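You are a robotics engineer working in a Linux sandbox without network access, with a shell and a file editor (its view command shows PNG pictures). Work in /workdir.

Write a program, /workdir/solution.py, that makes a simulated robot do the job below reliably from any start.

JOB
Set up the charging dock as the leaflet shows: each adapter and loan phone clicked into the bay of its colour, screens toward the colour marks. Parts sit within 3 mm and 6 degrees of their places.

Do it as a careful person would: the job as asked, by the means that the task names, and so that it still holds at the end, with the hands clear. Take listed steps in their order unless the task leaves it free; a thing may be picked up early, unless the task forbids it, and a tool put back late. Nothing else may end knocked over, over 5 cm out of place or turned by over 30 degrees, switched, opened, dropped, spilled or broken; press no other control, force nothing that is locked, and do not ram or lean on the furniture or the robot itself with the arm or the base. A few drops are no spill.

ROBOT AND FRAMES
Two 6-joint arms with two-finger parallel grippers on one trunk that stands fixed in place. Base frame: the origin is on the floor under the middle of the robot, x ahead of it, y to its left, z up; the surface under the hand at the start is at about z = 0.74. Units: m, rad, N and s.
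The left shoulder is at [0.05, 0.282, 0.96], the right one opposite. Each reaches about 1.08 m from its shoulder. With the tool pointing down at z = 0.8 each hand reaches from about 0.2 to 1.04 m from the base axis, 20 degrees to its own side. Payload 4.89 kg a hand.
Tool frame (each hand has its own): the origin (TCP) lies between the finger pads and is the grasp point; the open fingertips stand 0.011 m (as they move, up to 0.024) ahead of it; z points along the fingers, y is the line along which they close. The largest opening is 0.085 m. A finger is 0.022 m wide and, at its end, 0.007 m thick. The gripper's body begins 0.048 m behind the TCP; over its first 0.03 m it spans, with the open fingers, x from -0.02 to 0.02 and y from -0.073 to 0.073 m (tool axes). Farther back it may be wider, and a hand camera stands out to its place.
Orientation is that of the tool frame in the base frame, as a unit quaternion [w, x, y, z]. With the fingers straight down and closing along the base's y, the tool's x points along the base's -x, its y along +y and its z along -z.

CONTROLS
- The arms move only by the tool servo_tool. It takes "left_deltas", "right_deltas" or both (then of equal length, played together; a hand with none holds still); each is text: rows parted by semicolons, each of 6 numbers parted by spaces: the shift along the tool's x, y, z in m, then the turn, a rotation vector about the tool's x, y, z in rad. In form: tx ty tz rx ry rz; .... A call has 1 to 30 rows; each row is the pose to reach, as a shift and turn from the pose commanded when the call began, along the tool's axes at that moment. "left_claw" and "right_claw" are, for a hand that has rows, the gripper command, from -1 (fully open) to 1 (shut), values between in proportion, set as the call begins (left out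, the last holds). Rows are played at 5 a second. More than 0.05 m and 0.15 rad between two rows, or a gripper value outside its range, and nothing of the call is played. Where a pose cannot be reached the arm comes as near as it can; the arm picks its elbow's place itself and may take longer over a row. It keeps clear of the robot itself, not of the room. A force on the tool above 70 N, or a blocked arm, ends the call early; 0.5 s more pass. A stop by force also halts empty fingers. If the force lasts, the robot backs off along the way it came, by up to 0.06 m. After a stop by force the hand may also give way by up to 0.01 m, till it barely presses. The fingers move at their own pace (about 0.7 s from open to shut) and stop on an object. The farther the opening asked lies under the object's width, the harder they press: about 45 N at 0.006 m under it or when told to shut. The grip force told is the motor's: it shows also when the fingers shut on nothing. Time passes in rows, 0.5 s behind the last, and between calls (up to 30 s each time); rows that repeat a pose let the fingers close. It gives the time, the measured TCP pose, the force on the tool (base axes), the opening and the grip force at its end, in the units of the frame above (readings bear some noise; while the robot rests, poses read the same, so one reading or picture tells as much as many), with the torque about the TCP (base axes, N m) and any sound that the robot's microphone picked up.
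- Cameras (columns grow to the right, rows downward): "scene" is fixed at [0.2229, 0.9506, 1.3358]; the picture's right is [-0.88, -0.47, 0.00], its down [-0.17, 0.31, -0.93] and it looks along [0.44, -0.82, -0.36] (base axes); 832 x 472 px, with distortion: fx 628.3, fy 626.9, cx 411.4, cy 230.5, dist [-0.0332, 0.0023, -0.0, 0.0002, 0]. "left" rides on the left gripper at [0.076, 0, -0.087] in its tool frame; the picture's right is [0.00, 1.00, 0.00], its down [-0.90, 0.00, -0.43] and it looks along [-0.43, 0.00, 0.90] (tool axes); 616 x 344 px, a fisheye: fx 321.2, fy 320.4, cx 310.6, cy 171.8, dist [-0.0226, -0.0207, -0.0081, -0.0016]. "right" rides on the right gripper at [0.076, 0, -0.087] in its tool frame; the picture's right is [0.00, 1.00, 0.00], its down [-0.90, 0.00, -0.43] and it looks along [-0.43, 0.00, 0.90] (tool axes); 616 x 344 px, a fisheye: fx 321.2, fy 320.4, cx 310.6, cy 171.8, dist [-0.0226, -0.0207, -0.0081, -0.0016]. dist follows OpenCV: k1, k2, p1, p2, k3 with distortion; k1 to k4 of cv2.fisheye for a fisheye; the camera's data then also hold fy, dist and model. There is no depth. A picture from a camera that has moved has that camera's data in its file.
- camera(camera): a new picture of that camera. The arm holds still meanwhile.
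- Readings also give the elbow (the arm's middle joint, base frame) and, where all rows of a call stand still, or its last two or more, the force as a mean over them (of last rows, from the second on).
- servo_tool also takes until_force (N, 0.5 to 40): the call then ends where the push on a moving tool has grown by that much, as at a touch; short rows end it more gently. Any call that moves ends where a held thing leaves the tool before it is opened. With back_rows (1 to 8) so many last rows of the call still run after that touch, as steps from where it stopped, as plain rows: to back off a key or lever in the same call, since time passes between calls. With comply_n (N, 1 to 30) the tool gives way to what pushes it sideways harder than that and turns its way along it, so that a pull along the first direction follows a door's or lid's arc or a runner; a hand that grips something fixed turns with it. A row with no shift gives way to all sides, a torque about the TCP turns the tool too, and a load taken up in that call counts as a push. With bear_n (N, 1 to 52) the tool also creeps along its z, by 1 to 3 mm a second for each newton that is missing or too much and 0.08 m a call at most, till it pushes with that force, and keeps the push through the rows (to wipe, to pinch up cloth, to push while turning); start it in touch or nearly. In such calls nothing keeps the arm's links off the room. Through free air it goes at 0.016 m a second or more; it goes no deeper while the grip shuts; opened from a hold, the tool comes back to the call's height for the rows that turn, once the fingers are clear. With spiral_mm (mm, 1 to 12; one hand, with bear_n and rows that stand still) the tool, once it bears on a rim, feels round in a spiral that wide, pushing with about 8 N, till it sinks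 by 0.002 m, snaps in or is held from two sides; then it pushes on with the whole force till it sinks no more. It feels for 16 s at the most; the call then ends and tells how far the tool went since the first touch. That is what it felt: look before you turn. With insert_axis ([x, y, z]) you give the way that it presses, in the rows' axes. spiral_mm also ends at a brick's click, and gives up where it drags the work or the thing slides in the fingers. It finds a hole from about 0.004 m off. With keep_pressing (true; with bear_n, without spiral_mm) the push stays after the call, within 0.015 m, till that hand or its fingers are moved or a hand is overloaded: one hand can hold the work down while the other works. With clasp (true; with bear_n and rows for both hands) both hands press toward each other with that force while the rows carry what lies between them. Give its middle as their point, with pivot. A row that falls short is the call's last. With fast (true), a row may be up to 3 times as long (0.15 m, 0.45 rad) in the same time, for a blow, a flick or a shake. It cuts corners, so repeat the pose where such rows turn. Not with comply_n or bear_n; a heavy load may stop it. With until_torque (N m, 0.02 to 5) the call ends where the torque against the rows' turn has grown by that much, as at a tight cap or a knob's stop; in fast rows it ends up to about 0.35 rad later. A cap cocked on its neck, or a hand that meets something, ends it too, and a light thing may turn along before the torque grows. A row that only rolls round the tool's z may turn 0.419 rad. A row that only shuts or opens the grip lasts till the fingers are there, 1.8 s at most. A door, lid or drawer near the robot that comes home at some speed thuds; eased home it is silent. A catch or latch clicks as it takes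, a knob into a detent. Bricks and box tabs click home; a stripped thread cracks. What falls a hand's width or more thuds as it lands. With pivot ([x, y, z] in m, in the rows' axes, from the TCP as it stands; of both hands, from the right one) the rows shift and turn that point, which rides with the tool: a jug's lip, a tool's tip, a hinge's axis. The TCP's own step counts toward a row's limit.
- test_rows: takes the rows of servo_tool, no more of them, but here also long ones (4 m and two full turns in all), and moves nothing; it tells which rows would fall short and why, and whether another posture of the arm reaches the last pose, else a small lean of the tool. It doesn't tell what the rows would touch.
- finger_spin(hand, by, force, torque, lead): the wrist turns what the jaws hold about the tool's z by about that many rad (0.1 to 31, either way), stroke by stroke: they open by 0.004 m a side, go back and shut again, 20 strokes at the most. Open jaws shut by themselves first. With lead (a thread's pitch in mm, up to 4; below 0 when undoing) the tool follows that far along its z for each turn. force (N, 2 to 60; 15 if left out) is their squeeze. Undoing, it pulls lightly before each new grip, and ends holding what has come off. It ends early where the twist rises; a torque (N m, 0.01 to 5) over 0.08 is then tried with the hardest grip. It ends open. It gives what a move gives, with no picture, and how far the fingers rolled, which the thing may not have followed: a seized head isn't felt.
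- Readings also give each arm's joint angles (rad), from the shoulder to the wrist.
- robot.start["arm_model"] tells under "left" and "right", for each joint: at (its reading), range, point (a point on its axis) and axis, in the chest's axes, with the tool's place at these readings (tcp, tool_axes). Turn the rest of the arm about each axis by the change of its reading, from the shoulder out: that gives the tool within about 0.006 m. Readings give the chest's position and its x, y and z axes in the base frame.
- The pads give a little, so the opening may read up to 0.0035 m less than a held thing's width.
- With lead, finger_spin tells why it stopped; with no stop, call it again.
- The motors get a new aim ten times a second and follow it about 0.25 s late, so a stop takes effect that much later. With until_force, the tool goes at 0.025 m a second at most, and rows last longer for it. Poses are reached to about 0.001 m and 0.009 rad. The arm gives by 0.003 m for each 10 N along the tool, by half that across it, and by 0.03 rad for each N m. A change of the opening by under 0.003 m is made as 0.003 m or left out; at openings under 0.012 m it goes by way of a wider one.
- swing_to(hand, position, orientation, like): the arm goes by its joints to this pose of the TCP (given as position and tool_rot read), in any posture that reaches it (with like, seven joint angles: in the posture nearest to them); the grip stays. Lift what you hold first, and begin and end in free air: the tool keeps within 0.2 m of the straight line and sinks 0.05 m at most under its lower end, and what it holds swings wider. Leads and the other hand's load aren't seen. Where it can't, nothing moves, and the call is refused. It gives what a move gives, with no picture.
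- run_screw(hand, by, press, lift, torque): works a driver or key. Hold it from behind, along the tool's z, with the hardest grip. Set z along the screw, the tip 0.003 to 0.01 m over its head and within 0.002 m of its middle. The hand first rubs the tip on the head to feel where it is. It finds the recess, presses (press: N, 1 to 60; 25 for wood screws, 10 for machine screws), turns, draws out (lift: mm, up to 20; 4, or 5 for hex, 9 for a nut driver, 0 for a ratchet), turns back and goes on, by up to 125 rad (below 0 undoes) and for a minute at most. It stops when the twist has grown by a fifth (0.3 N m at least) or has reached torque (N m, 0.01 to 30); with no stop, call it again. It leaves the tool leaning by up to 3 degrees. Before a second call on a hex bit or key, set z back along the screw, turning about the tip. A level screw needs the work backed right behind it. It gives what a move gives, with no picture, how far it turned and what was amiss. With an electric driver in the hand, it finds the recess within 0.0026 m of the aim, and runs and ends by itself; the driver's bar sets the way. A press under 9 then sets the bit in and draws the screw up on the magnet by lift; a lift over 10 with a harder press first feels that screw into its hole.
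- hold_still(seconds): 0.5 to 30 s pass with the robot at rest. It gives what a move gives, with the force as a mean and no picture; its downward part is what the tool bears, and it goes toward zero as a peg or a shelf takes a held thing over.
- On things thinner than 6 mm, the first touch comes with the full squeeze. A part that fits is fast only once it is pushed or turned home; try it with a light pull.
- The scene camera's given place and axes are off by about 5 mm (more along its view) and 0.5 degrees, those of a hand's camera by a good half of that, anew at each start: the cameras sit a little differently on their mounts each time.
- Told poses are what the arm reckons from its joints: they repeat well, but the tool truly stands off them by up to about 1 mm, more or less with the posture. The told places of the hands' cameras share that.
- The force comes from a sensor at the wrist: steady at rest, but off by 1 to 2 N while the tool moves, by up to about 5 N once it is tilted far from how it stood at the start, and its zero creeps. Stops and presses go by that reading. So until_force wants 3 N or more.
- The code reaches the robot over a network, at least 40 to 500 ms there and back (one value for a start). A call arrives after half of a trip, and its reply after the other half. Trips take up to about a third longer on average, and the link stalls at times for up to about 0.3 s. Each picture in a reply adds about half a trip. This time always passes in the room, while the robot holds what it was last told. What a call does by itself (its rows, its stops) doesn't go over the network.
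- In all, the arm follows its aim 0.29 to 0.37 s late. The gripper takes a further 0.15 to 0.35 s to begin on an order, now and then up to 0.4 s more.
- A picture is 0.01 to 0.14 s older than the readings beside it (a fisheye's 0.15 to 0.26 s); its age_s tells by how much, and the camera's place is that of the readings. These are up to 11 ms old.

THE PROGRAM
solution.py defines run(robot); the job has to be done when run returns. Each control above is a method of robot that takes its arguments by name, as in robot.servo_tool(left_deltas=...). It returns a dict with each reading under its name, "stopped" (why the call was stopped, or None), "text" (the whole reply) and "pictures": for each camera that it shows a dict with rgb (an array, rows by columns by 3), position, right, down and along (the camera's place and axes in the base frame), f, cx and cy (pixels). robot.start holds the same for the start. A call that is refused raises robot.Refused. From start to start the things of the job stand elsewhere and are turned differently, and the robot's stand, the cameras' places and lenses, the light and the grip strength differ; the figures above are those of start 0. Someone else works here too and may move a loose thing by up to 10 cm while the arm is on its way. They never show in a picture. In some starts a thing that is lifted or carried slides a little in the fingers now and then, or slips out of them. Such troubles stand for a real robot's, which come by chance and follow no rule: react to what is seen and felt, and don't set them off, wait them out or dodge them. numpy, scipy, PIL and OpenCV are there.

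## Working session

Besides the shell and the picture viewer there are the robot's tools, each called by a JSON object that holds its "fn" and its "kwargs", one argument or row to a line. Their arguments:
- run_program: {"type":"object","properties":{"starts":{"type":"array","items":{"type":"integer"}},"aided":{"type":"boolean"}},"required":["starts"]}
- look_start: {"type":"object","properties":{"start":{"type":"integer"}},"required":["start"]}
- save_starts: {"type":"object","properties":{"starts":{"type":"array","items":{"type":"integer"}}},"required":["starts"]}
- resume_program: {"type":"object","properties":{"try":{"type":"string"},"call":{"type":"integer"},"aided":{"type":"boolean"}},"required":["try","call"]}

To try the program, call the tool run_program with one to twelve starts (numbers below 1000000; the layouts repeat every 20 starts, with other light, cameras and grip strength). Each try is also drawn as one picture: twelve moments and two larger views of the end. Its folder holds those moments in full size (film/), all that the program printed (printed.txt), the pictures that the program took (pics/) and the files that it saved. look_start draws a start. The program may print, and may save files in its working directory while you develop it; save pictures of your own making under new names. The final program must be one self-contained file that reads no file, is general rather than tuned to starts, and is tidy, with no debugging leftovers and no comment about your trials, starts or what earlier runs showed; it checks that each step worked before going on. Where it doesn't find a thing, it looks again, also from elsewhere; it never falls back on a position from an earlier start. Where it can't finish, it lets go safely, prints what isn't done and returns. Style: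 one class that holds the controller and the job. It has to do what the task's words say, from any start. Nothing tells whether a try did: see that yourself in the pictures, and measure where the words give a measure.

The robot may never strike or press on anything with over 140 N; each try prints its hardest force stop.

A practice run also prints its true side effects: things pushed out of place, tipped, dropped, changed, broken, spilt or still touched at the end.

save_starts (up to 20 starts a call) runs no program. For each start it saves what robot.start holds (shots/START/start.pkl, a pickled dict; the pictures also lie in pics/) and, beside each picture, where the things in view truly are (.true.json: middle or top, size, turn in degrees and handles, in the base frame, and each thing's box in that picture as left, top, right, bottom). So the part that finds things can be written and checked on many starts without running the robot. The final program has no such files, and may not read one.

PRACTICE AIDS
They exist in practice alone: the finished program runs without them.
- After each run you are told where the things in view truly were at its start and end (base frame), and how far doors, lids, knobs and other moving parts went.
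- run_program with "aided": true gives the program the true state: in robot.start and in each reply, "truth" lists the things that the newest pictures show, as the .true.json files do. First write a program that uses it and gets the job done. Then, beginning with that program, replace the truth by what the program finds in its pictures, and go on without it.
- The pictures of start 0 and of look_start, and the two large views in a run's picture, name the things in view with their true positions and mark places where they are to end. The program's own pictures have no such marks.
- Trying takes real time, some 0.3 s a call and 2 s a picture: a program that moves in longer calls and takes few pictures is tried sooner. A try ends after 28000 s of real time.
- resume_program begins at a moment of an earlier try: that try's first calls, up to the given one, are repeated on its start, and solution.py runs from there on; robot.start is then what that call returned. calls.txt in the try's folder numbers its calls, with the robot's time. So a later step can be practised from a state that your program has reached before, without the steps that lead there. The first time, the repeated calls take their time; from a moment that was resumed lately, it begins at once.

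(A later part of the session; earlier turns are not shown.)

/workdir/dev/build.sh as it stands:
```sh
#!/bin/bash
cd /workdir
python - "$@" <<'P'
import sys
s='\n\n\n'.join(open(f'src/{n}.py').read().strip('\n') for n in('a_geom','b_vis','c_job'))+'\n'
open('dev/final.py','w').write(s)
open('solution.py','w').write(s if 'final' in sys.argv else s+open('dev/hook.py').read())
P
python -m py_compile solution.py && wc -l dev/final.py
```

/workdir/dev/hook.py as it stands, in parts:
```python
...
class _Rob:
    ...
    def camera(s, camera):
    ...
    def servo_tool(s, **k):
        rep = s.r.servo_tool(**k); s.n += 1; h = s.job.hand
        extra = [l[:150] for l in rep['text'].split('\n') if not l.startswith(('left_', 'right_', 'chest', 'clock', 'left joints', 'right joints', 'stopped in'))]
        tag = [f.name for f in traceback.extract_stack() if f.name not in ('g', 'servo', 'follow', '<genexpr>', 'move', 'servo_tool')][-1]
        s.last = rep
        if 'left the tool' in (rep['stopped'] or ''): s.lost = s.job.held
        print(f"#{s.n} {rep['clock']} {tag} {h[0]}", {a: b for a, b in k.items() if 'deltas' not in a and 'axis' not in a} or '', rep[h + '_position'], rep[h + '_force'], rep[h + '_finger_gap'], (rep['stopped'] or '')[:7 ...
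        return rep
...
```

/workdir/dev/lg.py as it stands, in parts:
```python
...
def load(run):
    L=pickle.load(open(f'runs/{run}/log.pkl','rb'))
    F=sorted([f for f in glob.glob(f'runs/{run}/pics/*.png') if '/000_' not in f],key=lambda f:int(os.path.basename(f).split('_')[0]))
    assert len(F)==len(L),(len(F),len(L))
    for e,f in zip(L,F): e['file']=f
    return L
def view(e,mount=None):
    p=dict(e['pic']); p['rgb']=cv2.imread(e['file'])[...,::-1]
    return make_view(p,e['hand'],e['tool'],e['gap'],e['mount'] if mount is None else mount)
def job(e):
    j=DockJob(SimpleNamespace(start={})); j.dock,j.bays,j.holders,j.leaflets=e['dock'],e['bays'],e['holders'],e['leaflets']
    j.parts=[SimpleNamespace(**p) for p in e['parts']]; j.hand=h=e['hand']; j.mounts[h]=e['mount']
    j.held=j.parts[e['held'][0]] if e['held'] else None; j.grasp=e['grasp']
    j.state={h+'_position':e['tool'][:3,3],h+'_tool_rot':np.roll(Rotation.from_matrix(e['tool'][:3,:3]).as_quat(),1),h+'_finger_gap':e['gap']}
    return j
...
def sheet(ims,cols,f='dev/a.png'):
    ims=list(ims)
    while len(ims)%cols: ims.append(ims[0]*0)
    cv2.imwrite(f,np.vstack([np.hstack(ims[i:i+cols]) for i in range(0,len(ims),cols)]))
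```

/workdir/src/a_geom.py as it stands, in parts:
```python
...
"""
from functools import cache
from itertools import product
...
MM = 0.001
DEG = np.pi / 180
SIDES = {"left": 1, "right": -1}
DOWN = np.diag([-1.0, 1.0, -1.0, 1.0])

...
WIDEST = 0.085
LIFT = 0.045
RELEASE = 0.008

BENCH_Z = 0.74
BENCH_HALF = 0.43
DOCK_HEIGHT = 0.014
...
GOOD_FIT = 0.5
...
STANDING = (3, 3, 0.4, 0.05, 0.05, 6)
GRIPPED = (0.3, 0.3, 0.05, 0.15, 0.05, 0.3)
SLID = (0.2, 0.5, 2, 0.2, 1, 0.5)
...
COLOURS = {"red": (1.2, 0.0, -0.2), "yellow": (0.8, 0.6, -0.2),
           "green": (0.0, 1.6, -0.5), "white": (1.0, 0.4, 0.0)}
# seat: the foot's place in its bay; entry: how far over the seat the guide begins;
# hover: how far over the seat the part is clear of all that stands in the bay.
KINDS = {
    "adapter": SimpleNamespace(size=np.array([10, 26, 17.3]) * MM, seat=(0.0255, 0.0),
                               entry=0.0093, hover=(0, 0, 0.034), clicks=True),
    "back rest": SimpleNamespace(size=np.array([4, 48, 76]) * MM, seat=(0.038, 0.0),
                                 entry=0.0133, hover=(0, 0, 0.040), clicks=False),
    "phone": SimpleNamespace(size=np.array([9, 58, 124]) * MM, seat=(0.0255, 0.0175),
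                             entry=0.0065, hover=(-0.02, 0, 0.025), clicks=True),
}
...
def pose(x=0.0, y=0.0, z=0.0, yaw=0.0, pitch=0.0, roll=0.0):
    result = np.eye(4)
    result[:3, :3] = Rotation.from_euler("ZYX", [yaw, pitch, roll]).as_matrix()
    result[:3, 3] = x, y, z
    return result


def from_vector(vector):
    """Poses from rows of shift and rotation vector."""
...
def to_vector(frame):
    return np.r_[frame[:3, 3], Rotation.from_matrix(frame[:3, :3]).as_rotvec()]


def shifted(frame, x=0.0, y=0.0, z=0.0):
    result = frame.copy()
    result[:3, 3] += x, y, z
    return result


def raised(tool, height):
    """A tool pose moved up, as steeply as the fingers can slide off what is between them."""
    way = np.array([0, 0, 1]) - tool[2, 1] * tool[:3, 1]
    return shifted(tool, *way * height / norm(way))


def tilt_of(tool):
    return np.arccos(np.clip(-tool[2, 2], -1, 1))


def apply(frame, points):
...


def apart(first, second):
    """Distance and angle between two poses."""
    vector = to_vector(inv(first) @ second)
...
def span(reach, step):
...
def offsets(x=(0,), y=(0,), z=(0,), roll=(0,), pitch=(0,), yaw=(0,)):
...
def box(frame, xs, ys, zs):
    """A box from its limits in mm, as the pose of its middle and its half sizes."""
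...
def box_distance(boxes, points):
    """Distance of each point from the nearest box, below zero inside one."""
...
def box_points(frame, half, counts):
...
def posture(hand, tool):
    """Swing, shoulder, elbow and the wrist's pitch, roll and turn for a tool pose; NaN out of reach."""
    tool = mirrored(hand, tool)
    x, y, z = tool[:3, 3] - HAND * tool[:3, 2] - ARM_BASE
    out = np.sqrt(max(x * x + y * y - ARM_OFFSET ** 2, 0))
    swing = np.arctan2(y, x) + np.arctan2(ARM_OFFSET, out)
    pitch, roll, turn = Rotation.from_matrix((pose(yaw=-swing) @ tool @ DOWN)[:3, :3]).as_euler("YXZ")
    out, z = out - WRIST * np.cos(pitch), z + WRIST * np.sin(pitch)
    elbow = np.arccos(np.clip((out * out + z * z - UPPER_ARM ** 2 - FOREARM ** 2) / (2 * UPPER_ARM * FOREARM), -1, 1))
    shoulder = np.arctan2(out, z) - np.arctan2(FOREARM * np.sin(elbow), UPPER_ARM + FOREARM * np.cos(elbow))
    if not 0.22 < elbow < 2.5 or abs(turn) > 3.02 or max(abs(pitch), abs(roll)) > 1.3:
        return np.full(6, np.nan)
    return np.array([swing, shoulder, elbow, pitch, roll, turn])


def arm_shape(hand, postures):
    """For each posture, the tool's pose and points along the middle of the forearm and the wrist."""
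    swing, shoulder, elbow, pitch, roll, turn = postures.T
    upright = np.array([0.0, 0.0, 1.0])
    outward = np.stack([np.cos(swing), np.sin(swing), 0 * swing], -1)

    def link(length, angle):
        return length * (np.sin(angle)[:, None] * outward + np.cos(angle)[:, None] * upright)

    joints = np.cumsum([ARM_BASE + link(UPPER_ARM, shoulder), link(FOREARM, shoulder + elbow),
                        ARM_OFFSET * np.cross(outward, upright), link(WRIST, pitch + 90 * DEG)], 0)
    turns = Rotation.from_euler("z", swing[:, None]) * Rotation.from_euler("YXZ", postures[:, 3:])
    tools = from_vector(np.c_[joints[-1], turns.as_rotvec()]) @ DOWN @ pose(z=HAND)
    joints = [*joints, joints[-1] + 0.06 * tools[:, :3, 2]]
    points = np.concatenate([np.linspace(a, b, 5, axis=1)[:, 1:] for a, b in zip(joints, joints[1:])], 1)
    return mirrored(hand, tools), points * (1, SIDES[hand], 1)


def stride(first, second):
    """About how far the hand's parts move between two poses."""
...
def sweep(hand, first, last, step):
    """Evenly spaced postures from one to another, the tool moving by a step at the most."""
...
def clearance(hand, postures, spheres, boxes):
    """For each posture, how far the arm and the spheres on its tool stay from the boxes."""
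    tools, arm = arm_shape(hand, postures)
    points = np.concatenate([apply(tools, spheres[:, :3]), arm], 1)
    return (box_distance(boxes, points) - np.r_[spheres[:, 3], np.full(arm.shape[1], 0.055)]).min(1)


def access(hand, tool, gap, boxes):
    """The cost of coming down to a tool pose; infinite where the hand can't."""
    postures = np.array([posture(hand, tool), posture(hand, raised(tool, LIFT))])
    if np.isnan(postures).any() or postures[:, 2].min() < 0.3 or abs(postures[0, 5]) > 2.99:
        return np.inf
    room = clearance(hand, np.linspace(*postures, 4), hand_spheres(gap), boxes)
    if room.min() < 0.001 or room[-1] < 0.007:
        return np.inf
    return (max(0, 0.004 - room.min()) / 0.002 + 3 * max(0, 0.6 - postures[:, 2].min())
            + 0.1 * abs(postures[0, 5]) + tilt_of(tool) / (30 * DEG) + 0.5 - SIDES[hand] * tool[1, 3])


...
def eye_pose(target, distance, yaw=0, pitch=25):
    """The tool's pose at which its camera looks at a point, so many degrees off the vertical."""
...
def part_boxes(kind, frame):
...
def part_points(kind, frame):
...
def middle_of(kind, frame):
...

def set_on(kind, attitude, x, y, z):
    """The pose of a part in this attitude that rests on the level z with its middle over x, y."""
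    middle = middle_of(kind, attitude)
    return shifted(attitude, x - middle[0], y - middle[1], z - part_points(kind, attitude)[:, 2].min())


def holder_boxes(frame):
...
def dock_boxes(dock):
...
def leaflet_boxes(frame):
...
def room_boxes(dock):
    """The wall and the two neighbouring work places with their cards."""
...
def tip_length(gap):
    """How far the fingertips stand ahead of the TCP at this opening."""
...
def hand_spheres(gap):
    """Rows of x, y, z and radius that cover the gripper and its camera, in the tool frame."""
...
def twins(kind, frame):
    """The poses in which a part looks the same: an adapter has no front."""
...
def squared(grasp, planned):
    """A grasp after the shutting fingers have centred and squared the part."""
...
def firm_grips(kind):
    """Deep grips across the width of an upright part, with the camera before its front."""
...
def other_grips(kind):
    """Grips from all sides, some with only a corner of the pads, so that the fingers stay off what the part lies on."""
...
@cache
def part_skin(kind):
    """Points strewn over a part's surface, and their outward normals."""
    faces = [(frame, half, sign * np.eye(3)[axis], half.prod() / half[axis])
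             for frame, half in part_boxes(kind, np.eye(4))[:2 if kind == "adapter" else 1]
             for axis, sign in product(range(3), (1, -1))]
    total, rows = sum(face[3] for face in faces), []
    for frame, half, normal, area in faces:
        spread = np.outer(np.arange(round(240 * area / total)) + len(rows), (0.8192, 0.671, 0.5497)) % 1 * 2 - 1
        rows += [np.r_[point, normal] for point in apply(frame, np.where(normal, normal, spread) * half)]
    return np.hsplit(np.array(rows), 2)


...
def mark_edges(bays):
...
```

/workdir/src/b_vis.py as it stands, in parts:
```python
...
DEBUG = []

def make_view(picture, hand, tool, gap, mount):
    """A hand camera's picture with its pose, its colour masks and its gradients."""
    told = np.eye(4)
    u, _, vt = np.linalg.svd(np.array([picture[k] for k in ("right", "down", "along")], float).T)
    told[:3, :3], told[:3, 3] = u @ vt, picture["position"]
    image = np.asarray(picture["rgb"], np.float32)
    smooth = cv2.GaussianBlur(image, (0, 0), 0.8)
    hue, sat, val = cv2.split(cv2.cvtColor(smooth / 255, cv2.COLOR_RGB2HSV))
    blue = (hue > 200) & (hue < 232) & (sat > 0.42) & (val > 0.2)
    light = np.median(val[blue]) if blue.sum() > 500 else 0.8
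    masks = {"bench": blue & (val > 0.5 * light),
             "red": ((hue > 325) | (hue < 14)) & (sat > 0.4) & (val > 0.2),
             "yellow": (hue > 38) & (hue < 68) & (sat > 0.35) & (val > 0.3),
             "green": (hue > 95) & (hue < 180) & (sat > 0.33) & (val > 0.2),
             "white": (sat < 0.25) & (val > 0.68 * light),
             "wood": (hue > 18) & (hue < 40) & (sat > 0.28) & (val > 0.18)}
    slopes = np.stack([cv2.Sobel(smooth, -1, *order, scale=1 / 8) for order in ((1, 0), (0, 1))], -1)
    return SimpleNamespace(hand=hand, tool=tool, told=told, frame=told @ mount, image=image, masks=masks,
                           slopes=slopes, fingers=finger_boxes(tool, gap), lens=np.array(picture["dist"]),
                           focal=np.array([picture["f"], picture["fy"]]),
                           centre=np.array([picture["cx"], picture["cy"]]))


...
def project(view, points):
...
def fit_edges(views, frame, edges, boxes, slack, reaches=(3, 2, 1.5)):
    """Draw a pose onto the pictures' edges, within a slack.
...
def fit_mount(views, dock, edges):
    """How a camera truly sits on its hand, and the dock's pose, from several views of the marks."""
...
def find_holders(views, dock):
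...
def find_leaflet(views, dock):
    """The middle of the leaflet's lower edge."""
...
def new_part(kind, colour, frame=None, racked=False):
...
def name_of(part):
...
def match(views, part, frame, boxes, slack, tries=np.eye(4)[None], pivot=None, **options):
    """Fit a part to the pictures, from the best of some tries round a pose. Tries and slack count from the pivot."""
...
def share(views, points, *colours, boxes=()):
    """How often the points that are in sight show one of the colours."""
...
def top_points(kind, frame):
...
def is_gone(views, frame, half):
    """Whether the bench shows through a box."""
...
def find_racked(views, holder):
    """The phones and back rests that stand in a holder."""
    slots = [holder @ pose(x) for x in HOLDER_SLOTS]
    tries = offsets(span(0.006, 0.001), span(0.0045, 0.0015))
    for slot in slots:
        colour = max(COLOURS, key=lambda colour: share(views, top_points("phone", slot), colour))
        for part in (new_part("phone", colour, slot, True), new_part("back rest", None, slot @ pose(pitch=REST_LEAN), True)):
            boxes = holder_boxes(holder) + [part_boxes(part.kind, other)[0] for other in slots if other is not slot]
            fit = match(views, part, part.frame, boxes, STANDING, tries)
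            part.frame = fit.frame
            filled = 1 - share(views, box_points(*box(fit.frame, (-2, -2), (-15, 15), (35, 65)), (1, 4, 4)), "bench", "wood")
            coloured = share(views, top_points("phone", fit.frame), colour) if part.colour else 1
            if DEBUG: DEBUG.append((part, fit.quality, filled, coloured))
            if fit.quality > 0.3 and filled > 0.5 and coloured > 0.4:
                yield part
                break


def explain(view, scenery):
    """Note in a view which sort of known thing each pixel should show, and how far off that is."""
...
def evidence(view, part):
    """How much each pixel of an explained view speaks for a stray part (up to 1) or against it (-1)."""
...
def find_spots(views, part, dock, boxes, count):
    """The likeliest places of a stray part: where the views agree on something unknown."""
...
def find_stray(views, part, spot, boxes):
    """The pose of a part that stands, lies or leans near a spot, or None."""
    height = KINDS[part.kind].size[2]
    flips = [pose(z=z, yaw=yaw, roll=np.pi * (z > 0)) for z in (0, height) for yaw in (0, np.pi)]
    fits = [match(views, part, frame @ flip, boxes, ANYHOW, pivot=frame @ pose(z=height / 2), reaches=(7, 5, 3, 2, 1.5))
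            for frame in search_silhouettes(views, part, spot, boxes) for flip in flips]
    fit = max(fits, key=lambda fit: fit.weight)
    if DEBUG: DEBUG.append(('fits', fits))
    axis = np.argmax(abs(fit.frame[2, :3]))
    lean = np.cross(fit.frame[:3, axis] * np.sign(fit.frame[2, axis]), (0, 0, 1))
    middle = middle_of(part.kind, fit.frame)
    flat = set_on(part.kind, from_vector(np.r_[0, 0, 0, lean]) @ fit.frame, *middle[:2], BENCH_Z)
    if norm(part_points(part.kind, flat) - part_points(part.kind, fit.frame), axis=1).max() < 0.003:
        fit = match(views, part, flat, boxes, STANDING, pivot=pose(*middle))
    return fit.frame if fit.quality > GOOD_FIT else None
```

```bash
cd /workdir && cat > src/c_job.py <<'E'
# ---------------------------------------------------------------- the job

class DockJob:
    """Drives the arms and does the job. A step that doesn't work raises RuntimeError."""

    def __init__(self, robot):
        self.robot = robot
        self.state = dict(robot.start)
        self.mounts = {}
        self.dock, self.bays = None, {}
        self.holders, self.leaflets, self.parts = [], [], []
        self.hand = "left"
        self.held = self.grasp = self.origin = None
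        self.clicked = False
        self.surveys = 0

    # ------------------------------------------------------------ the working hand

    def read(self, name):
        return self.state[f"{self.hand}_{name}"]

    @property
    def tool(self):
        turn = Rotation.from_quat(np.roll(self.read("tool_rot"), -1))
        return from_vector(np.r_[self.read("position"), turn.as_rotvec()])

    def servo(self, rows, claw=None, **options):
        """Play rows, and tell whether they ran to their end."""
        options[f"{self.hand}_deltas"] = "; ".join(" ".join(f"{value:.5f}" for value in row) for row in rows)
        if claw is not None:
            options[f"{self.hand}_claw"] = float(claw)
        self.state.update(self.robot.servo_tool(**options))
        self.clicked |= any(line.startswith("heard") and ("snap" in line or "click" in line)
                            for line in self.state["text"].splitlines())
        if self.held:
            self.held.frame = self.tool @ inv(self.grasp)
            if self.read("finger_gap") < 0.002:
                self.lose(self.held, "slipped out of the fingers")
        return not self.state["stopped"]

    def lose(self, part, reason):
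        self.held = None
        self.parts = [other for other in self.parts if other is not part]
        raise RuntimeError(f"the {name_of(part)} {reason}")

    def follow(self, poses, **options):
        return all(self.servo([to_vector(inv(self.tool) @ frame) for frame in poses[first:first + 30]], **options)
                   for first in range(0, len(poses), 30))

    def move(self, goal, step=0.01, **options):
        return self.follow([*line(self.tool, goal, step), goal], **options)

    def open_to(self, gap):
        if abs(self.read("finger_gap") - gap) > 0.003:
            self.servo(np.zeros((1, 6)), claw=max(-1, 1 - 2 * gap / WIDEST))

    def look(self):
        picture = self.robot.camera(camera=self.hand)["pictures"][self.hand]
        return make_view(picture, self.tool, self.read("finger_gap"), self.mounts.get(self.hand, np.eye(4)))

    # ------------------------------------------------------------ free ways

    def scenery(self, without=None):
        """Boxes round all that is known, sorted by how it looks."""
        other = room_boxes(self.dock) + [box(home(self.hand), (-60, 250), (-80, 80), (-500, 30))]
        other += [piece for frame in self.leaflets for piece in leaflet_boxes(frame)]
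        other += [piece for part in self.parts if part is not without for piece in part_boxes(part.kind, part.frame)]
        marks = {colour: [box(self.dock @ pose(y=y), (-8, 8), (-27, 27), (0, 0.1))] for colour, y in self.bays.items()}
        return dict(marks, other=other, dock=dock_boxes(self.dock),
                    wood=[piece for frame in self.holders for piece in holder_boxes(frame)],
                    bench=[box(self.dock, (-184, 400), (-1000, 1000), (-60, -14))])

    def obstacles(self, without=None):
        if self.dock is None:
            return [box(pose(z=BENCH_Z), (300, 1200), (-1000, 1000), (0, 200))]
        return sum(self.scenery(without).values(), [])

    def route(self, goal):
        """Legs of tool poses that lead clear of everything to the goal, or None."""
        ends = np.array([posture(self.hand, self.tool), posture(self.hand, goal)])
        spheres, boxes = hand_spheres(self.read("finger_gap")), self.obstacles(self.held)
        if self.held:
            spheres = np.vstack([spheres, np.pad(part_points(self.held.kind, inv(self.grasp)), ((0, 0), (0, 1)))])
        room = clearance(self.hand, ends, spheres, boxes)
        if not in_reach(ends[1]) or room[1] < 0.004:
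            return None
        for rises in sorted(product((0, 0.06, 0.12, 0.2, 0.32, 0.5), repeat=2), key=sum):
            lifted = ends - np.outer(rises, np.eye(6)[1])
            stops = [ends[0], *lifted[np.nonzero(rises)], ends[1]]
            path = np.vstack([sweep(self.hand, a, b, 0.01) for a, b in zip(stops, stops[1:])])
            ramp = 0.001 * (np.arange(len(path)) - 2)
            wanted = np.minimum(np.minimum(room[0] + ramp, room[1] + ramp[::-1]), 0.018)
            if (clearance(self.hand, path, spheres, boxes) > wanted).all():
                step = 0.025 if self.held else 0.038
                return [arm_shape(self.hand, sweep(self.hand, a, b, step))[0] for a, b in zip(stops, stops[1:])]
        return None

    def travel(self, *goals):
        """Go to the first of the goals that has a free way."""
        legs = next(filter(None, map(self.route, goals)), None)
        if not legs:
            raise RuntimeError(f"there is no free way for the {self.hand} hand")
        for leg in legs:
            if not self.follow([*leg, leg[-1]]) or stride(self.tool, leg[-1]) > 0.015:
                raise RuntimeError(f"the {self.hand} hand was held up on its way")

    def park(self):
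        if stride(self.tool, home(self.hand)) > 0.02:
            self.travel(home(self.hand))

    def use(self, hand):
        if hand != self.hand:
            self.park()
            self.hand = hand

    # ------------------------------------------------------------ finding things

    def look_at(self, target, distance, yaw=0, pitch=25):
        """A picture of a point from about this side, or None where the hand can't get there."""
        eyes = (eye_pose(target - (back, 0, 0), distance + away, yaw * turn, pitch + (25 - pitch) * ease)
                for turn, back, ease, away in product((1, 0.6), (0, 0.05, 0.1, 0.2), (0, 0.4), (0, 0.06)))
        eye = next(filter(self.route, eyes), None)
        if eye is None:
            return None
        self.travel(eye)
        return self.look()

    def look_round(self, sights):
        return list(filter(None, (self.look_at(*sight) for sight in sights)))

    def overview(self):
        view = self.look_at((self.dock @ pose(-0.03, 0.04 * SIDES[self.hand]))[:3, 3], 0.42, pitch=22)
        if view is None:
            raise RuntimeError(f"the {self.hand} hand can't get over the bench")
        return view

    def find_dock(self):
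        for hand, (ahead, distance), aside in product(("right", "left"), ((0.8, 0.53), (0.76, 0.47)), (0, 0.1, -0.1)):
            self.use(hand)
            self.travel(eye_pose((ahead, aside, BENCH_Z), distance, pitch=40))
            if found := find_dock(self.look()):
                self.dock, self.bays = found
                self.leaflets = [self.dock @ pose(0.085, y, -DOCK_HEIGHT) for y in (-0.02, 0.14)]
                return
        raise RuntimeError("the dock is not to be seen")

    def scan(self):
        """Pictures of the working hand's half of the bench, from other places each time."""
        shift, views = (0, 0.03, -0.03)[self.surveys % 3], []
        for x, y, pitch in ((-0.09, 0.31, 8), (0.12, 0.31, 22), (0.12, 0.12, 22), (-0.09, 0.10, 8)):
            x, y, _ = self.dock[:3, 3] + (x - abs(shift), (y + shift) * SIDES[self.hand], 0)
            self.travel(*[eye_pose((x - back, y, BENCH_Z), 0.42, pitch=pitch + lean)
                          for back in (0, 0.05, 0.1, 0.2) for lean in (0, 7, 14)])
            self.open_to(WIDEST)
            views.append(self.look())
        return views

    def calibrate(self, views):
        """See the marks from some more sides, to learn how the camera sits on the hand."""
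        target = (self.dock @ pose(y=0.06 * SIDES[self.hand]))[:3, 3]
        views = views + self.look_round([(target, 0.29, -70, 25), (target, 0.30, 0, 40),
                                         (target, 0.29, 70, 25), (target, 0.27, 0, 22)])
        mount, dock, miss = fit_mount(views, self.dock, mark_edges(self.bays))
        if miss > 0.6:
            raise RuntimeError(f"the {self.hand} camera's views of the marks don't agree")
        self.mounts[self.hand], self.dock = mount, dock

    def survey(self):
        """Look over the whole bench, and find all parts that are not yet in the dock."""
        if self.dock is None:
            self.find_dock()
        views = []
        for hand in sorted(SIDES, key=lambda hand: hand != self.hand):
            self.use(hand)
            views += self.scan()
            if hand not in self.mounts:
                self.calibrate(views[-4:])
        self.surveys += 1
        self.take_stock(views)
        for view in views:
            explain(view, self.scenery())
        for part in self.missing():
            self.search(part, views)

    def take_stock(self, views):
        self.leaflets = find_leaflet(views, self.dock) or self.leaflets
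        self.holders = find_holders(views, self.dock)
        self.parts = [part for part in self.parts
                      if part.bay or not part.racked and not is_gone(views, *part_boxes(part.kind, part.frame)[0])]
        for holder in self.holders:
            for part in find_racked(views, holder):
                if name_of(part) in map(name_of, self.missing()) and \
                        all(apart(part.frame, other.frame)[0] > 0.01 for other in self.parts):
                    self.parts.append(part)

    def missing(self):
        wanted = Counter((kind, None if kind == "back rest" else colour) for kind in KINDS for colour in COLOURS)
        wanted.subtract((part.kind, part.colour) for part in self.parts)
        return [new_part(*name) for name in wanted.elements()]

    def search(self, part, views):
        """Look closely at the likeliest places of a part that is in no holder."""
        distance = 0.19 + 0.7 * KINDS[part.kind].size[2]
        sides = [(-75, 45), (0, 12), (75, 45)]
        if part.kind != "adapter":
            sides += [(55, 68), (0, 68), (-55, 68)]
        for spot in find_spots(views, part, self.dock, self.obstacles(), 3):
            if spot[1] * SIDES[self.hand] < -0.05:
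                self.use(OTHER[self.hand])
            near = self.look_round((spot, distance, *side) for side in sides)
            for view in near:
                explain(view, self.scenery())
            part.frame = find_stray(near, part, spot, self.obstacles()) if len(near) > 1 else None
            if part.frame is not None:
                self.parts.append(part)
                return

    def has_changed(self):
        """Whether a holder or a loose adapter is no longer where it was seen."""
        views = [self.overview()]
        boxes = [holder_boxes(frame)[0] for frame in self.holders]
        boxes += [part_boxes(part.kind, part.frame)[0] for part in self.loose("adapter")]
        return any(is_gone(views, *piece) for piece in boxes)

    def see_part(self, part, reach):
        """Look at a part that rests near where it was seen last."""
        tries = offsets(span(reach, 0.0007), span(reach, 0.0007), yaw=span(reach * 20, 2 * DEG))
        pivot = upright(self.tool, middle_of(part.kind, part.frame))
        fit = match([self.look()], part, part.frame, self.obstacles(part), STANDING, tries, pivot)
        if fit.quality < GOOD_FIT:
            self.lose(part, "is not where it was")
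        part.frame = fit.frame

    def see_held(self, view, anew=False):
        """Find how the part lies in the fingers: as before, unless it has plainly slid."""
        part, boxes = self.held, self.obstacles(self.held)
        pads = upright(self.tool, (self.tool @ pose(z=0.012))[:3, 3])
        slides = offsets(z=np.arange(-16, 3, 0.5) * MM, pitch=span(10, 1) * DEG)
        kept = match([view], part, part.frame, boxes, GRIPPED, pivot=pads)
        slid = match([view], part, part.frame, boxes, SLID, slides, pads)
        if anew or slid.quality > kept.quality + 0.05 and misfit(part.kind, kept.frame, slid.frame).mean() > 0.0015:
            kept = slid
        part.frame, self.grasp = kept.frame, inv(kept.frame) @ self.tool

    def see_dock(self, view):
        """The dock's pose as this one picture has it."""
        frame, quality, _ = fit_edges([view], self.dock, mark_edges(self.bays), self.obstacles(), FIXED, (5, 3, 1.5))
        return frame if quality > GOOD_FIT else self.dock

    # ------------------------------------------------------------ planning

    def loose(self, kind):
        return [part for part in self.parts if part.kind == kind and not part.bay]

    def empty_bays(self, kind):
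        return [bay for bay in COLOURS if not any(part.kind == kind and part.bay == bay for part in self.parts)]

    def open_bays(self, kind):
        """The bays that are ready for a part of this kind."""
        unready = self.empty_bays("adapter") + self.empty_bays("back rest") if kind == "phone" else []
        return [bay for bay in self.empty_bays(kind) if bay not in unready]

    def seat(self, kind, bay):
        x, z = KINDS[kind].seat
        return self.dock @ pose(x, self.bays[bay], z)

    def seats(self, part):
        """The bays that a part may go to, with its poses there."""
        return [(bay, frame) for bay in self.open_bays(part.kind) if part.colour in (bay, None)
                for frame in twins(part.kind, self.seat(part.kind, bay))]

    def bay_of(self, part):
        """The bay in which a part already stands as it should, if perhaps not yet pushed home."""
        for bay, seat in self.seats(part):
            distance, angle = apart(seat, part.frame)
            if distance < 0.009 and norm(seat[:2, 3] - part.frame[:2, 3]) < 0.004 and angle < 7 * DEG:
                return bay
        return None

    def bench_places(self, part, attitudes):
        """Poses at the roomiest spots of the bench before the dock."""
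        boxes = [piece for sort, pieces in self.scenery(part).items() if sort != "bench" for piece in pieces]
        spots = apply(self.dock, [(x, y, -DOCK_HEIGHT) for x in (-0.075, -0.1) for y in span(0.24, 0.04)])
        room = np.minimum(box_distance(boxes, spots), 0.04 + 0.4 * KINDS[part.kind].size[2])
        spots = spots[np.argsort(0.05 * norm(spots - self.dock[:3, 3], axis=1) - room)[:6]]
        places = [set_on(part.kind, attitude, *spot) for spot in spots for attitude in attitudes]
        return [place for place in places if box_distance(boxes, part_points(part.kind, place)).min() > 0.01]

    def stopovers(self, part):
        """Where a part can be laid, and where it can be stood, to be taken anew."""
        lying = self.bench_places(part, [pose(yaw=yaw * DEG, pitch=-np.pi / 2) @ pose(yaw=turn * DEG)
                                         for yaw in (35, -35, 0)
                                         for turn in range(0, 360, 90 if part.kind == "adapter" else 180)])
        if part.kind == "adapter":
            return lying, self.bench_places(part, [pose(yaw=(yaw + turn) * DEG)
                                                   for yaw in (0, 45, -45, 90) for turn in (0, 180)])
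        bays = sorted(self.open_bays(part.kind), key=lambda bay: bay != part.colour)
        return lying, [self.seat(part.kind, bay) @ pose(yaw=turn) for turn in (0, np.pi) for bay in bays]

    def holds(self, part, place, grips):
        """The ways to take hold of a part at this place, cheapest first."""
        boxes, found = self.obstacles(part), []
        for hand, way in product(SIDES, grips):
            effort, gap = min((access(hand, place @ way.grasp, way.width + spare, boxes) + extra, way.width + spare)
                              for spare, extra in ((0.012, 0), (0.006, 0.7)))
            if np.isfinite(effort):
                found.append(SimpleNamespace(**vars(way) | dict(hand=hand, gap=gap, cost=way.cost + effort)))
        return sorted(found, key=lambda hold: hold.cost)

    def best_hold(self, part, holds, goal):
        """The cheapest hold with which the part can also be put at the goal, or None."""
        boxes, best, least = self.obstacles(part), None, np.inf
        for hold in holds:
            tool = goal @ hold.grasp
            sees_marks = tool[:3, 1] @ self.dock[:3, 1] > 0.9
            if hold.cost < least and (sees_marks or not self.in_dock(goal)):
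                cost = hold.cost + access(hold.hand, tool, hold.width + RELEASE, boxes)
                if cost < least:
                    best, least = hold, cost
        return best

    def in_dock(self, frame):
        return frame[2, 3] > self.dock[2, 3] - MM and frame[2, 2] > 0.9

    def first_move(self, part, place, stages):
        """The hold and goal that begin a way through one goal of each stage, or None."""
        holds = self.holds(part, place, firm_grips(part.kind) + other_grips(part.kind) * (len(stages) > 1))
        for goal in stages[0]:
            hold = self.best_hold(part, holds, goal)
            if hold and (len(stages) == 1 or self.first_move(part, goal, stages[1:])):
                return hold, goal
        return None

    def plan(self, part):
        """The first move of the shortest way to the part's bay, or None."""
        stages = [*self.stopovers(part), [seat for _, seat in self.seats(part)]]
        return next(filter(None, (self.first_move(part, part.frame, stages[-count:]) for count in (1, 2, 3))), None)

    # ------------------------------------------------------------ handling

    def pick(self, part, hold):
        self.use(hold.hand)
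        self.open_to(hold.gap)
        self.travel(raised(part.frame @ hold.grasp, LIFT))
        self.see_part(part, 0.006)
        self.move(raised(part.frame @ hold.grasp, 0.035))
        shallow = hold.area < 30
        if not self.move(raised(part.frame @ hold.grasp, 0.002 * shallow), 0.004, until_force=5):
            self.lose(part, "is not free to be gripped")
        self.see_part(part, 0.002)
        if shallow:
            self.move(raised(part.frame @ hold.grasp, -0.004), 0.001, until_force=3)
            self.move(raised(self.tool, 0.0012))
        elif stride(self.tool, part.frame @ hold.grasp) > 0.0015:
            self.move(part.frame @ hold.grasp)
        self.servo(np.zeros((1, 6)), claw=1)
        if abs(self.read("finger_gap") - hold.width) > 0.003:
            self.lose(part, "was missed by the fingers")
        self.held, self.grasp, self.origin = part, squared(inv(part.frame) @ self.tool, hold.grasp), part.frame
        self.clicked = part.racked = False
        if not self.move(raised(self.tool, LIFT), 0.005, until_force=15):
            self.lose(part, "is caught")
        self.see_held(self.look())

    def release(self):
        self.held = None
        self.open_to(min(self.read("finger_gap") + RELEASE, WIDEST))
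        self.move(raised(self.tool, LIFT), 0.015)

    def set_down(self, goal):
        self.travel(raised(goal @ self.grasp, LIFT))
        self.see_held(self.look())
        if self.move(raised(goal @ self.grasp, 0.004), 0.004, until_force=5):
            self.move(raised(goal @ self.grasp, -0.006), 0.001, until_force=3)

    def insert(self, goal):
        """Stand the held part in its guide in the dock; where it lands on the rim, try a little aside."""
        part, kind, place = self.held, KINDS[self.held.kind], inv(self.dock) @ goal
        if part.kind == "back rest":
            self.travel(*[self.dock @ shifted(place, -0.108, -place[1, 3] * k, 0.02) @ self.grasp for k in (0.2, 0.6, 1)],
                        self.tool)
            self.see_held(self.look(), anew=True)
        self.travel(*[self.dock @ shifted(place, kind.hover[0], 0, kind.hover[1] + z) @ self.grasp for z in (0, 0.02)])
        for x, y in NUDGES:
            for height in (0.006, 0.002):
                view = self.look()
                self.see_held(view)
                aim = self.see_dock(view) @ shifted(place, x * MM, y * MM)
                if not self.move(aim @ pose(z=kind.entry + height) @ self.grasp, 0.004, until_force=6):
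                    break
            else:
                self.move(aim @ pose(z=-0.008) @ self.grasp, 0.0015, until_force=kind.push)
                if (inv(aim) @ part.frame)[2, 3] < kind.entry - 0.0025:
                    return
            self.move(shifted(self.tool, z=0.012), 0.004)
        raise RuntimeError(f"the {name_of(part)} did not find its way in")

    def press(self, force):
        self.servo(np.zeros((10, 6)), bear_n=force, insert_axis=[float(value) for value in -self.tool[2, :3]])

    def carry(self, part, hold, goal):
        self.pick(part, hold)
        if self.in_dock(goal):
            self.insert(goal)
            goal = shifted(goal, z=max(0, part.frame[2, 3] - goal[2, 3]))
            if part.kind == "phone" and hold.area > 100 and self.bay_of(part):
                self.press(28)
        else:
            self.set_down(goal)
        self.release()
        part.frame = goal

    def finish(self, part):
        """Check a part that stands in its bay, and press on its top with the fingertips if it hasn't clicked."""
        kind, bay = KINDS[part.kind], self.bay_of(part)
        hold = min(self.holds(part, part.frame, touches(part.kind)), default=None,
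                   key=lambda hold: hold.cost + (hold.hand != self.hand))
        if hold is None:
            self.lose(part, "is out of reach in its bay")
        self.use(hold.hand)
        self.travel(*[raised(part.frame @ hold.grasp, height) for height in (0.02, LIFT)])
        self.see_part(part, 0.003)
        if self.bay_of(part) != bay:
            self.lose(part, "stands askew in its bay")
        if kind.clicks and not self.clicked:
            self.open_to(0.015)
            self.move(raised(part.frame @ hold.grasp, 0.012))
            self.move(raised(part.frame @ hold.grasp, -0.005), 0.003, until_force=6)
            for force in (28, 38):
                if not self.clicked:
                    self.press(force)
            part.frame = self.tool @ inv(hold.grasp)
            self.move(raised(self.tool, LIFT), 0.015)
            if part.frame[2, 3] > self.seat(part.kind, bay)[2, 3] + 0.002:
                self.lose(part, "did not go home")
        part.frame, part.bay, self.clicked = self.seat(part.kind, bay), bay, False

    def let_go(self):
        """Put back what is held, or else lower it onto what is under it, and clear the hand."""
        if self.held:
            with suppress(RuntimeError):
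                self.set_down(self.origin)
        if self.held:
            with suppress(RuntimeError):
                self.move(shifted(self.tool, z=BENCH_Z - self.tool[2, 3]), 0.004, until_force=3)
                self.lose(self.held, "is put down")
        self.release()

    # ------------------------------------------------------------ the order of work

    def advance(self, kind):
        """Bring one part a move nearer to its bay: strays first, and the nearest of those in a holder."""
        for part in sorted(self.loose(kind), key=lambda part: (part.racked, part.frame[0, 3])):
            if not self.bay_of(part):
                move = self.seats(part) and self.plan(part)
                if not move:
                    continue
                self.carry(part, *move)
            if self.bay_of(part):
                self.finish(part)
            return
        raise RuntimeError(f"no further {kind} is to be seen within reach")

    def work(self):
        known = False
        for kind in KINDS:
            setbacks = 0
            for _ in range(MOST_MOVES):
                if not self.open_bays(kind) or setbacks > MOST_SETBACKS:
                    break
                try:
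                    if not known or self.has_changed():
                        self.survey()
                    known = True
                    self.advance(kind)
                except (RuntimeError, self.robot.Refused) as trouble:
                    print(f"Setback: {trouble}.")
                    known, setbacks = False, setbacks + 1
                    self.let_go()
        self.park()

    def run(self):
        try:
            self.work()
        except (RuntimeError, self.robot.Refused) as trouble:
            print(f"Stopped: {trouble}.")
        left = [f"{kind} in the {bay} bay" for kind in KINDS for bay in self.empty_bays(kind)]
        print("Not done: " + ", ".join(left) + "." if left else "The dock is set up.")


def run(robot):
    DockJob(robot).run()
E
python - <<'P'
s=open('/workdir/src/c_job.py').read()
s=s.replace("box(home(self.hand), (-60","box(home(OTHER[self.hand]), (-60")
open('/workdir/src/c_job.py','w').write(s)
s=open('/workdir/src/a_geom.py').read()
s=s.replace("from functools import cache","from collections import Counter\nfrom contextlib import suppress\nfrom functools import cache")
s=s.replace('DOWN = np','OTHER = {"left": "right", "right": "left"}\nDOWN = np')
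s=s.replace("RELEASE = 0.008\n","RELEASE = 0.008\nNUDGES = ((0, 0), (-1.2, 0), (1.2, 0), (0, 1.5), (0, -1.5), (-2.4, 0), (2.4, 0))\nMOST_MOVES, MOST_SETBACKS = 30, 6\n")
s=s.replace("GRIPPED = ","FIXED = (2, 2, 0.5, 0.1, 0.1, 0.3)\nGRIPPED = ")
s=s.replace("hover=(0, 0, 0.034), clicks","hover=(0, 0.034), push=12, clicks").replace("hover=(0, 0, 0.040), clicks","hover=(0, 0.040), push=8, clicks").replace("hover=(-0.02, 0, 0.025), clicks","hover=(-0.02, 0.025), push=7, clicks")
s=s.replace("# hover: how far over the seat the part is clear of all that stands in the bay.","# hover: where, ahead of the seat and over it, the part is clear of all that stands in the bay;\n# push: the force that sets it into the guide, short of the click.")
s=s.replace("for a tool pose; NaN out of reach.","for a tool pose.")
s=s.replace("""    if not 0.22 < elbow < 2.5 or abs(turn) > 3.02 or max(abs(pitch), abs(roll)) > 1.3:
        return np.full(6, np.nan)
    return np.array([swing, shoulder, elbow, pitch, roll, turn])
""","""    return np.array([swing, shoulder, elbow, pitch, roll, turn])


def in_reach(angles, margin=0.0):
    _, _, elbow, pitch, roll, turn = abs(angles)
    return 0.22 + 3 * margin < elbow < 2.5 - margin and turn < 3.02 - margin and max(pitch, roll) < 1.3 - margin


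def home(hand):
    return pose(0.42, 0.38 * SIDES[hand], 1.06) @ DOWN
""")
s=s.replace('''    postures = np.array([posture(hand, tool), posture(hand, raised(tool, LIFT))])
    if np.isnan(postures).any() or postures[:, 2].min() < 0.3 or abs(postures[0, 5]) > 2.99:''','''    if tilt_of(tool) > 62 * DEG or abs(tool[2, 1]) > 0.75:
        return np.inf
    postures = np.array([posture(hand, tool), posture(hand, raised(tool, LIFT))])
    if not all(in_reach(angles, 0.03) for angles in postures):''')
s=s.replace('''def raised(tool, height):
    """A tool pose moved up, as steeply as the fingers can slide off what is between them."""
    way = np.array([0, 0, 1]) - tool[2, 1] * tool[:3, 1]
    return shifted(tool, *way * height / norm(way))
''','''def upright(tool, point):
    """A frame at a point, with its y along the line on which the fingers close and its z as steep as that allows."""
    result, y = pose(*point), tool[:3, 1]
    x = np.array([y[1], -y[0], 0]) / np.hypot(y[0], y[1])
    result[:3, :3] = np.c_[x, y, np.cross(x, y)]
    return result


def raised(tool, height):
    """A tool pose moved up, the way that the fingers slide off what is between them."""
    return shifted(tool, *upright(tool, np.zeros(3))[:3, 2] * height)
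''')
s=s.replace("def set_on(",'''def misfit(kind, first, second):
    """How far a part's points lie apart between two poses."""
    return norm(part_points(kind, first) - part_points(kind, second), axis=1)


def set_on(''')
s=s.replace("@cache\ndef part_skin",'''def touches(kind):
    """Ways to set the tips of the nearly shut fingers on a part's top."""
    return [SimpleNamespace(width=0.009, cost=0, grasp=pose(z=KINDS[kind].size[2], pitch=-tilt * DEG) @ DOWN
                            @ pose(-0.011 * (tilt > 0), 0, -tip_length(0.015))) for tilt in (0, 15, 30)]


@cache
def part_skin''')
open('/workdir/src/a_geom.py','w').write(s)
s=open('/workdir/src/b_vis.py').read()
s=s.replace("def make_view(picture, hand, tool,","def make_view(picture, tool,").replace("SimpleNamespace(hand=hand, tool=tool, told=told,","SimpleNamespace(told=told,")
s=s.replace("norm(part_points(part.kind, flat) - part_points(part.kind, fit.frame), axis=1).max()","misfit(part.kind, flat, fit.frame).max()")
open('/workdir/src/b_vis.py','w').write(s)
s=open('/workdir/dev/lg.py').read()
s=s.replace("make_view(p,e['hand'],","make_view(p,").replace("j.parts=[SimpleNamespace(**p) for","j.parts=[SimpleNamespace(**{'racked':p['kind']!='adapter',**p}) for")
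s+='''
def mounts_of(L): return {h:([e for e in L if e['hand']==h][-1]['mount']) for h in SIDES}
def truth_of(es,name):
    out=[]
    for e in es:
        for x in e['truth'] or []:
            if x['name'].endswith(name) and all(norm(np.array(x['centre'])-o['centre'])>.004 for o in out): out.append(x)
    return out
def centre(kind,frame): return apply(frame,[[-.0025*(kind=='back rest'),0,{'a':.012,'b':.038,'p':.062}[kind[0]]]])[0]
'''
open('/workdir/dev/lg.py','w').write(s)
P
cd /workdir; dev/build.sh
cat > dev/t10.py <<'E'
from lg import *
import final
final.DEBUG.append(0); rows=[]
for run in sorted(glob.glob('runs/01[23]_*')):
    L=load(run[5:]); M=mounts_of(L); S=[e for e in L if 'scan' in e['tag']]
    for k in range(0,len(S),8):
        es=S[k:k+8]; V=[view(e,M[e['hand']]) for e in es]; j=job(es[-1]); j.dock=L[-1]['dock']; j.parts=[p for p in j.parts if p.bay]
        del final.DEBUG[1:]; t=time.time(); j.take_stock(V)
        for p,q,f,c in final.DEBUG[1:]:
            T=truth_of(es,p.kind); d=min([norm(centre(p.kind,p.frame)-x['centre']) for x in T],default=1)
            rows.append((p.kind,d<.015,q,f,c,d*1000))
        for v in V: explain(v,j.scenery())
        out=[]
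        for p in j.missing():
            del final.DEBUG[1:]; T=truth_of(es,p.kind)
            sp=list(find_spots(V,p,j.dock,j.obstacles(),2)); x=min(T,key=lambda x:norm(sp[0]-x['centre']))
            out.append(f"{name_of(p)[:5]} {norm(sp[0]-x['centre'])*1000:.0f}mm {final.DEBUG[1][1]:.2f}/{final.DEBUG[2][1]:.2f}")
            p.frame=pose(*x['centre'][:2],x['centre'][2]-.012,(x['yaw']+90)*DEG); j.parts.append(p)
        print(run[5:],k,out,'%.1fs'%(time.time()-t))
for kind in ('phone','back rest'):
    for ok in (True,False):
        A=np.array([r[2:] for r in rows if r[0]==kind and r[1]==ok]); print(kind,ok,len(A)); print(np.percentile(A,[0,5,50,95,100],axis=0).T)
E
python dev/t10.py
```

```text
1317 dev/final.py
012_start0 0 ['red a 4mm 0.39/0.12', 'yello 3mm 0.29/0.12', 'green 2mm 0.24/0.12', 'white 3mm 0.42/0.13'] 3.9s
012_start0 8 ['yello 6mm 0.42/0.15', 'white 3mm 0.43/0.14', 'red p 29mm 0.17/0.09'] 3.5s
012_start2 0 ['red a 2mm 0.13/0.12', 'yello 3mm 0.32/0.12', 'green 7mm 0.35/0.07', 'white 11mm 0.16/0.09'] 3.4s
012_start2 8 ['back  10mm 0.78/0.20'] 3.1s
012_start2 16 ['back  10mm 0.78/0.27', 'yello 157mm 0.62/0.32'] 3.2s
013_start1 0 ['red a 2mm 0.16/0.13', 'yello 19mm 0.06/0.03', 'green 12mm 0.03/0.01', 'white 12mm 0.18/0.04'] 3.2s
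013_start3 0 ['red a 7mm 0.25/0.11', 'yello 3mm 0.11/0.11', 'green 11mm 0.11/0.10', 'white 2mm 0.31/0.25', 'white 36mm 0.21/0.06'] 3.4s
013_start4 0 ['red a 2mm 0.39/0.16', 'yello 2mm 0.42/0.14', 'green 2mm 0.32/0.14', 'white 2mm 0.46/0.07'] 3.4s
013_start5 0 ['red a 2mm 0.16/0.14', 'yello 12mm 0.20/0.14', 'green 1mm 0.38/0.28', 'white 2mm 0.45/0.11', 'green 25mm 0.19/0.12'] 4.1s
013_start6 0 ['red a 3mm 0.49/0.17', 'yello 2mm 0.45/0.15', 'green 3mm 0.40/0.30', 'white 3mm 0.49/0.11', 'green 35mm 0.16/0.13'] 4.1s
013_start6 8 ['back  12mm 0.07/0.06'] 3.2s
013_start7 0 ['red a 1mm 0.42/0.16', 'yello 2mm 0.44/0.08', 'green 7mm 0.10/0.08', 'white 4mm 0.23/0.10'] 3.8s
013_start7 8 ['red a 2mm 0.40/0.13', 'yello 1mm 0.36/0.07', 'green 7mm 0.08/0.08'] 3.6s
013_start8 0 ['red a 3mm 0.32/0.16', 'yello 1mm 0.43/0.14', 'green 4mm 0.31/0.14', 'white 2mm 0.47/0.12'] 3.6s
013_start9 0 ['red a 4mm 0.35/0.14', 'yello 1mm 0.14/0.13', 'green 3mm 0.39/0.07', 'white 17mm 0.20/0.07'] 3.6s
phone True 59
[[0.48 0.58 0.78 0.95 0.97]
 [0.42 0.49 0.66 0.91 0.98]
 [0.75 0.81 0.96 1.   1.  ]
 [0.51 0.59 1.36 3.15 4.13]]
phone False 61
[[  0.13   0.14   0.23   0.31   0.33]
 [  0.1    0.11   0.88   1.     1.  ]
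 [  0.     0.     0.     0.11   0.15]
 [ 54.61 285.21 562.33 612.69 628.75]]
back rest True 53
[[0.5  0.56 0.77 0.86 0.88]
 [0.8  0.83 1.   1.   1.  ]
 [1.   1.   1.   1.   1.  ]
 [0.11 0.26 0.82 1.44 4.74]]
back rest False 13
[[  0.29   0.3    0.35   0.52   0.55]
 [  0.1    0.11   0.15   0.66   0.7 ]
 [  1.     1.     1.     1.     1.  ]
 [ 45.99  47.34 179.35 571.8  582.15]]
```

```bash
cd /workdir && python - <<'P'
s=open('src/c_job.py').read()
s=s.replace("""        other = room_boxes(self.dock) + [box(home(OTHER[self.hand]), (-60, 250), (-80, 80), (-500, 30))]
        other += [piece for frame in self.leaflets for piece in leaflet_boxes(frame)]
""","""        other = room_boxes(self.dock) + [piece for frame in self.leaflets for piece in leaflet_boxes(frame)]
""")
open('src/c_job.py','w').write(s)
s=open('src/a_geom.py').read()
s=s.replace('''how far the arm and the spheres on its tool stay from the boxes."""
''','''how far the arm and the spheres on its tool stay from the boxes and the parked hand."""
    boxes = [*boxes, PARKED[OTHER[hand]]]
''')
s=s.replace("def arm_shape(",'''@cache
def parked(hand):
    return box(home(hand), (-55, 160), (-80, 80), (-320, 25))


def arm_shape(''').replace("PARKED[OTHER[hand]]","parked(OTHER[hand])")
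open('src/a_geom.py','w').write(s)
s=open('src/b_vis.py').read()
i=s.index("            filled = 1 - share("); j=s.index("                yield part\n                break")
s=s[:i]+'''            face = box_points(*box(fit.frame, (-2, -2), (-15, 15), (35, 65)), (1, 4, 4))
            filled = (share(views, top_points("phone", fit.frame), colour) if part.colour
                      else 1 - share(views, face, "bench", "wood"))
            if DEBUG: DEBUG.append((part, fit.quality, filled, filled))
            if fit.quality > 0.3 and filled > 0.5:
'''+s[j:]
open('src/b_vis.py','w').write(s)
P
dev/build.sh; python dev/t10.py
```

```text
1323 dev/final.py
012_start0 0 ['red a 4mm 0.39/0.12', 'yello 3mm 0.29/0.12', 'green 2mm 0.24/0.12', 'white 3mm 0.42/0.13'] 3.6s
012_start0 8 ['yello 6mm 0.42/0.15', 'white 3mm 0.43/0.14'] 3.2s
012_start2 0 ['red a 2mm 0.13/0.12', 'yello 3mm 0.32/0.12', 'green 7mm 0.35/0.07', 'white 11mm 0.16/0.09'] 3.5s
012_start2 8 ['back  10mm 0.78/0.20'] 3.1s
012_start2 16 ['back  10mm 0.78/0.20'] 2.9s
013_start1 0 ['red a 2mm 0.16/0.13', 'yello 19mm 0.06/0.03', 'green 12mm 0.03/0.01', 'white 12mm 0.18/0.04'] 3.2s
013_start3 0 ['red a 7mm 0.25/0.11', 'yello 3mm 0.11/0.11', 'green 11mm 0.11/0.10', 'white 2mm 0.31/0.03'] 3.2s
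013_start4 0 ['red a 2mm 0.39/0.16', 'yello 2mm 0.42/0.14', 'green 2mm 0.32/0.14', 'white 2mm 0.46/0.07'] 3.2s
013_start5 0 ['red a 2mm 0.16/0.14', 'yello 12mm 0.20/0.14', 'green 1mm 0.38/0.14', 'white 2mm 0.45/0.11'] 3.3s
013_start6 0 ['red a 3mm 0.49/0.17', 'yello 2mm 0.45/0.15', 'green 3mm 0.40/0.15', 'white 3mm 0.49/0.11'] 3.3s
013_start6 8 ['back  12mm 0.07/0.06'] 3.0s
013_start7 0 ['red a 1mm 0.42/0.16', 'yello 2mm 0.44/0.08', 'green 7mm 0.10/0.08', 'white 4mm 0.23/0.10'] 3.4s
013_start7 8 ['red a 2mm 0.40/0.13', 'yello 1mm 0.36/0.07', 'green 7mm 0.08/0.08'] 3.2s
013_start8 0 ['red a 3mm 0.32/0.16', 'yello 1mm 0.43/0.14', 'green 4mm 0.31/0.14', 'white 2mm 0.47/0.12'] 3.3s
013_start9 0 ['red a 4mm 0.35/0.14', 'yello 1mm 0.14/0.13', 'green 3mm 0.39/0.07', 'white 17mm 0.20/0.07'] 3.2s
phone True 59
[[0.48 0.58 0.78 0.95 0.97]
 [0.75 0.81 0.96 1.   1.  ]
 [0.75 0.81 0.96 1.   1.  ]
 [0.51 0.59 1.36 3.15 4.13]]
phone False 61
[[  0.13   0.14   0.23   0.31   0.33]
 [  0.     0.     0.     0.11   0.15]
 [  0.     0.     0.     0.11   0.15]
 [ 54.61 285.21 562.33 612.69 628.75]]
back rest True 53
[[0.5  0.56 0.77 0.86 0.88]
 [0.8  0.83 1.   1.   1.  ]
 [0.8  0.83 1.   1.   1.  ]
 [0.11 0.26 0.82 1.44 4.74]]
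back rest False 8
[[  0.3    0.31   0.34   0.48   0.5 ]
 [  0.1    0.1    0.12   0.16   0.17]
 [  0.1    0.1    0.12   0.16   0.17]
 [ 45.99  46.78 163.91 184.14 185.74]]
```

```bash
cd /workdir && cat > dev/t11.py <<'E'
from lg import *
ims=[]
for run,col,c in (('013_start1','yellow',(.636,.084)),('013_start1','green',(.635,-.006)),('012_start2','red',(.597,-.014))):
    L=load(run); M=mounts_of(L); es=[e for e in L if 'scan' in e['tag']][:8]
    V=[view(e,M[e['hand']]) for e in es]; j=job(es[-1]); j.dock=L[-1]['dock']; j.parts=[]; j.take_stock(V)
    r1=[];r2=[]
    for v in V:
        explain(v,j.scenery()); E=evidence(v,new_part('adapter',col)); p=project(v,np.array([*c,.75]))
        A=np.array([[3,0,75-3*p[0]],[0,3,75-3*p[1]]])
        r1.append(cv2.warpAffine(v.image[...,::-1].astype(np.uint8),A,(150,150))); cv2.circle(r1[-1],(75,75),1,(255,0,255),-1)
        r2.append(cv2.cvtColor(cv2.warpAffine((E*127+128).astype(np.uint8),A,(150,150)),cv2.COLOR_GRAY2BGR))
    ims+=r1+r2
sheet(ims,8)
E
python dev/t11.py
```

```text
(no output)
```

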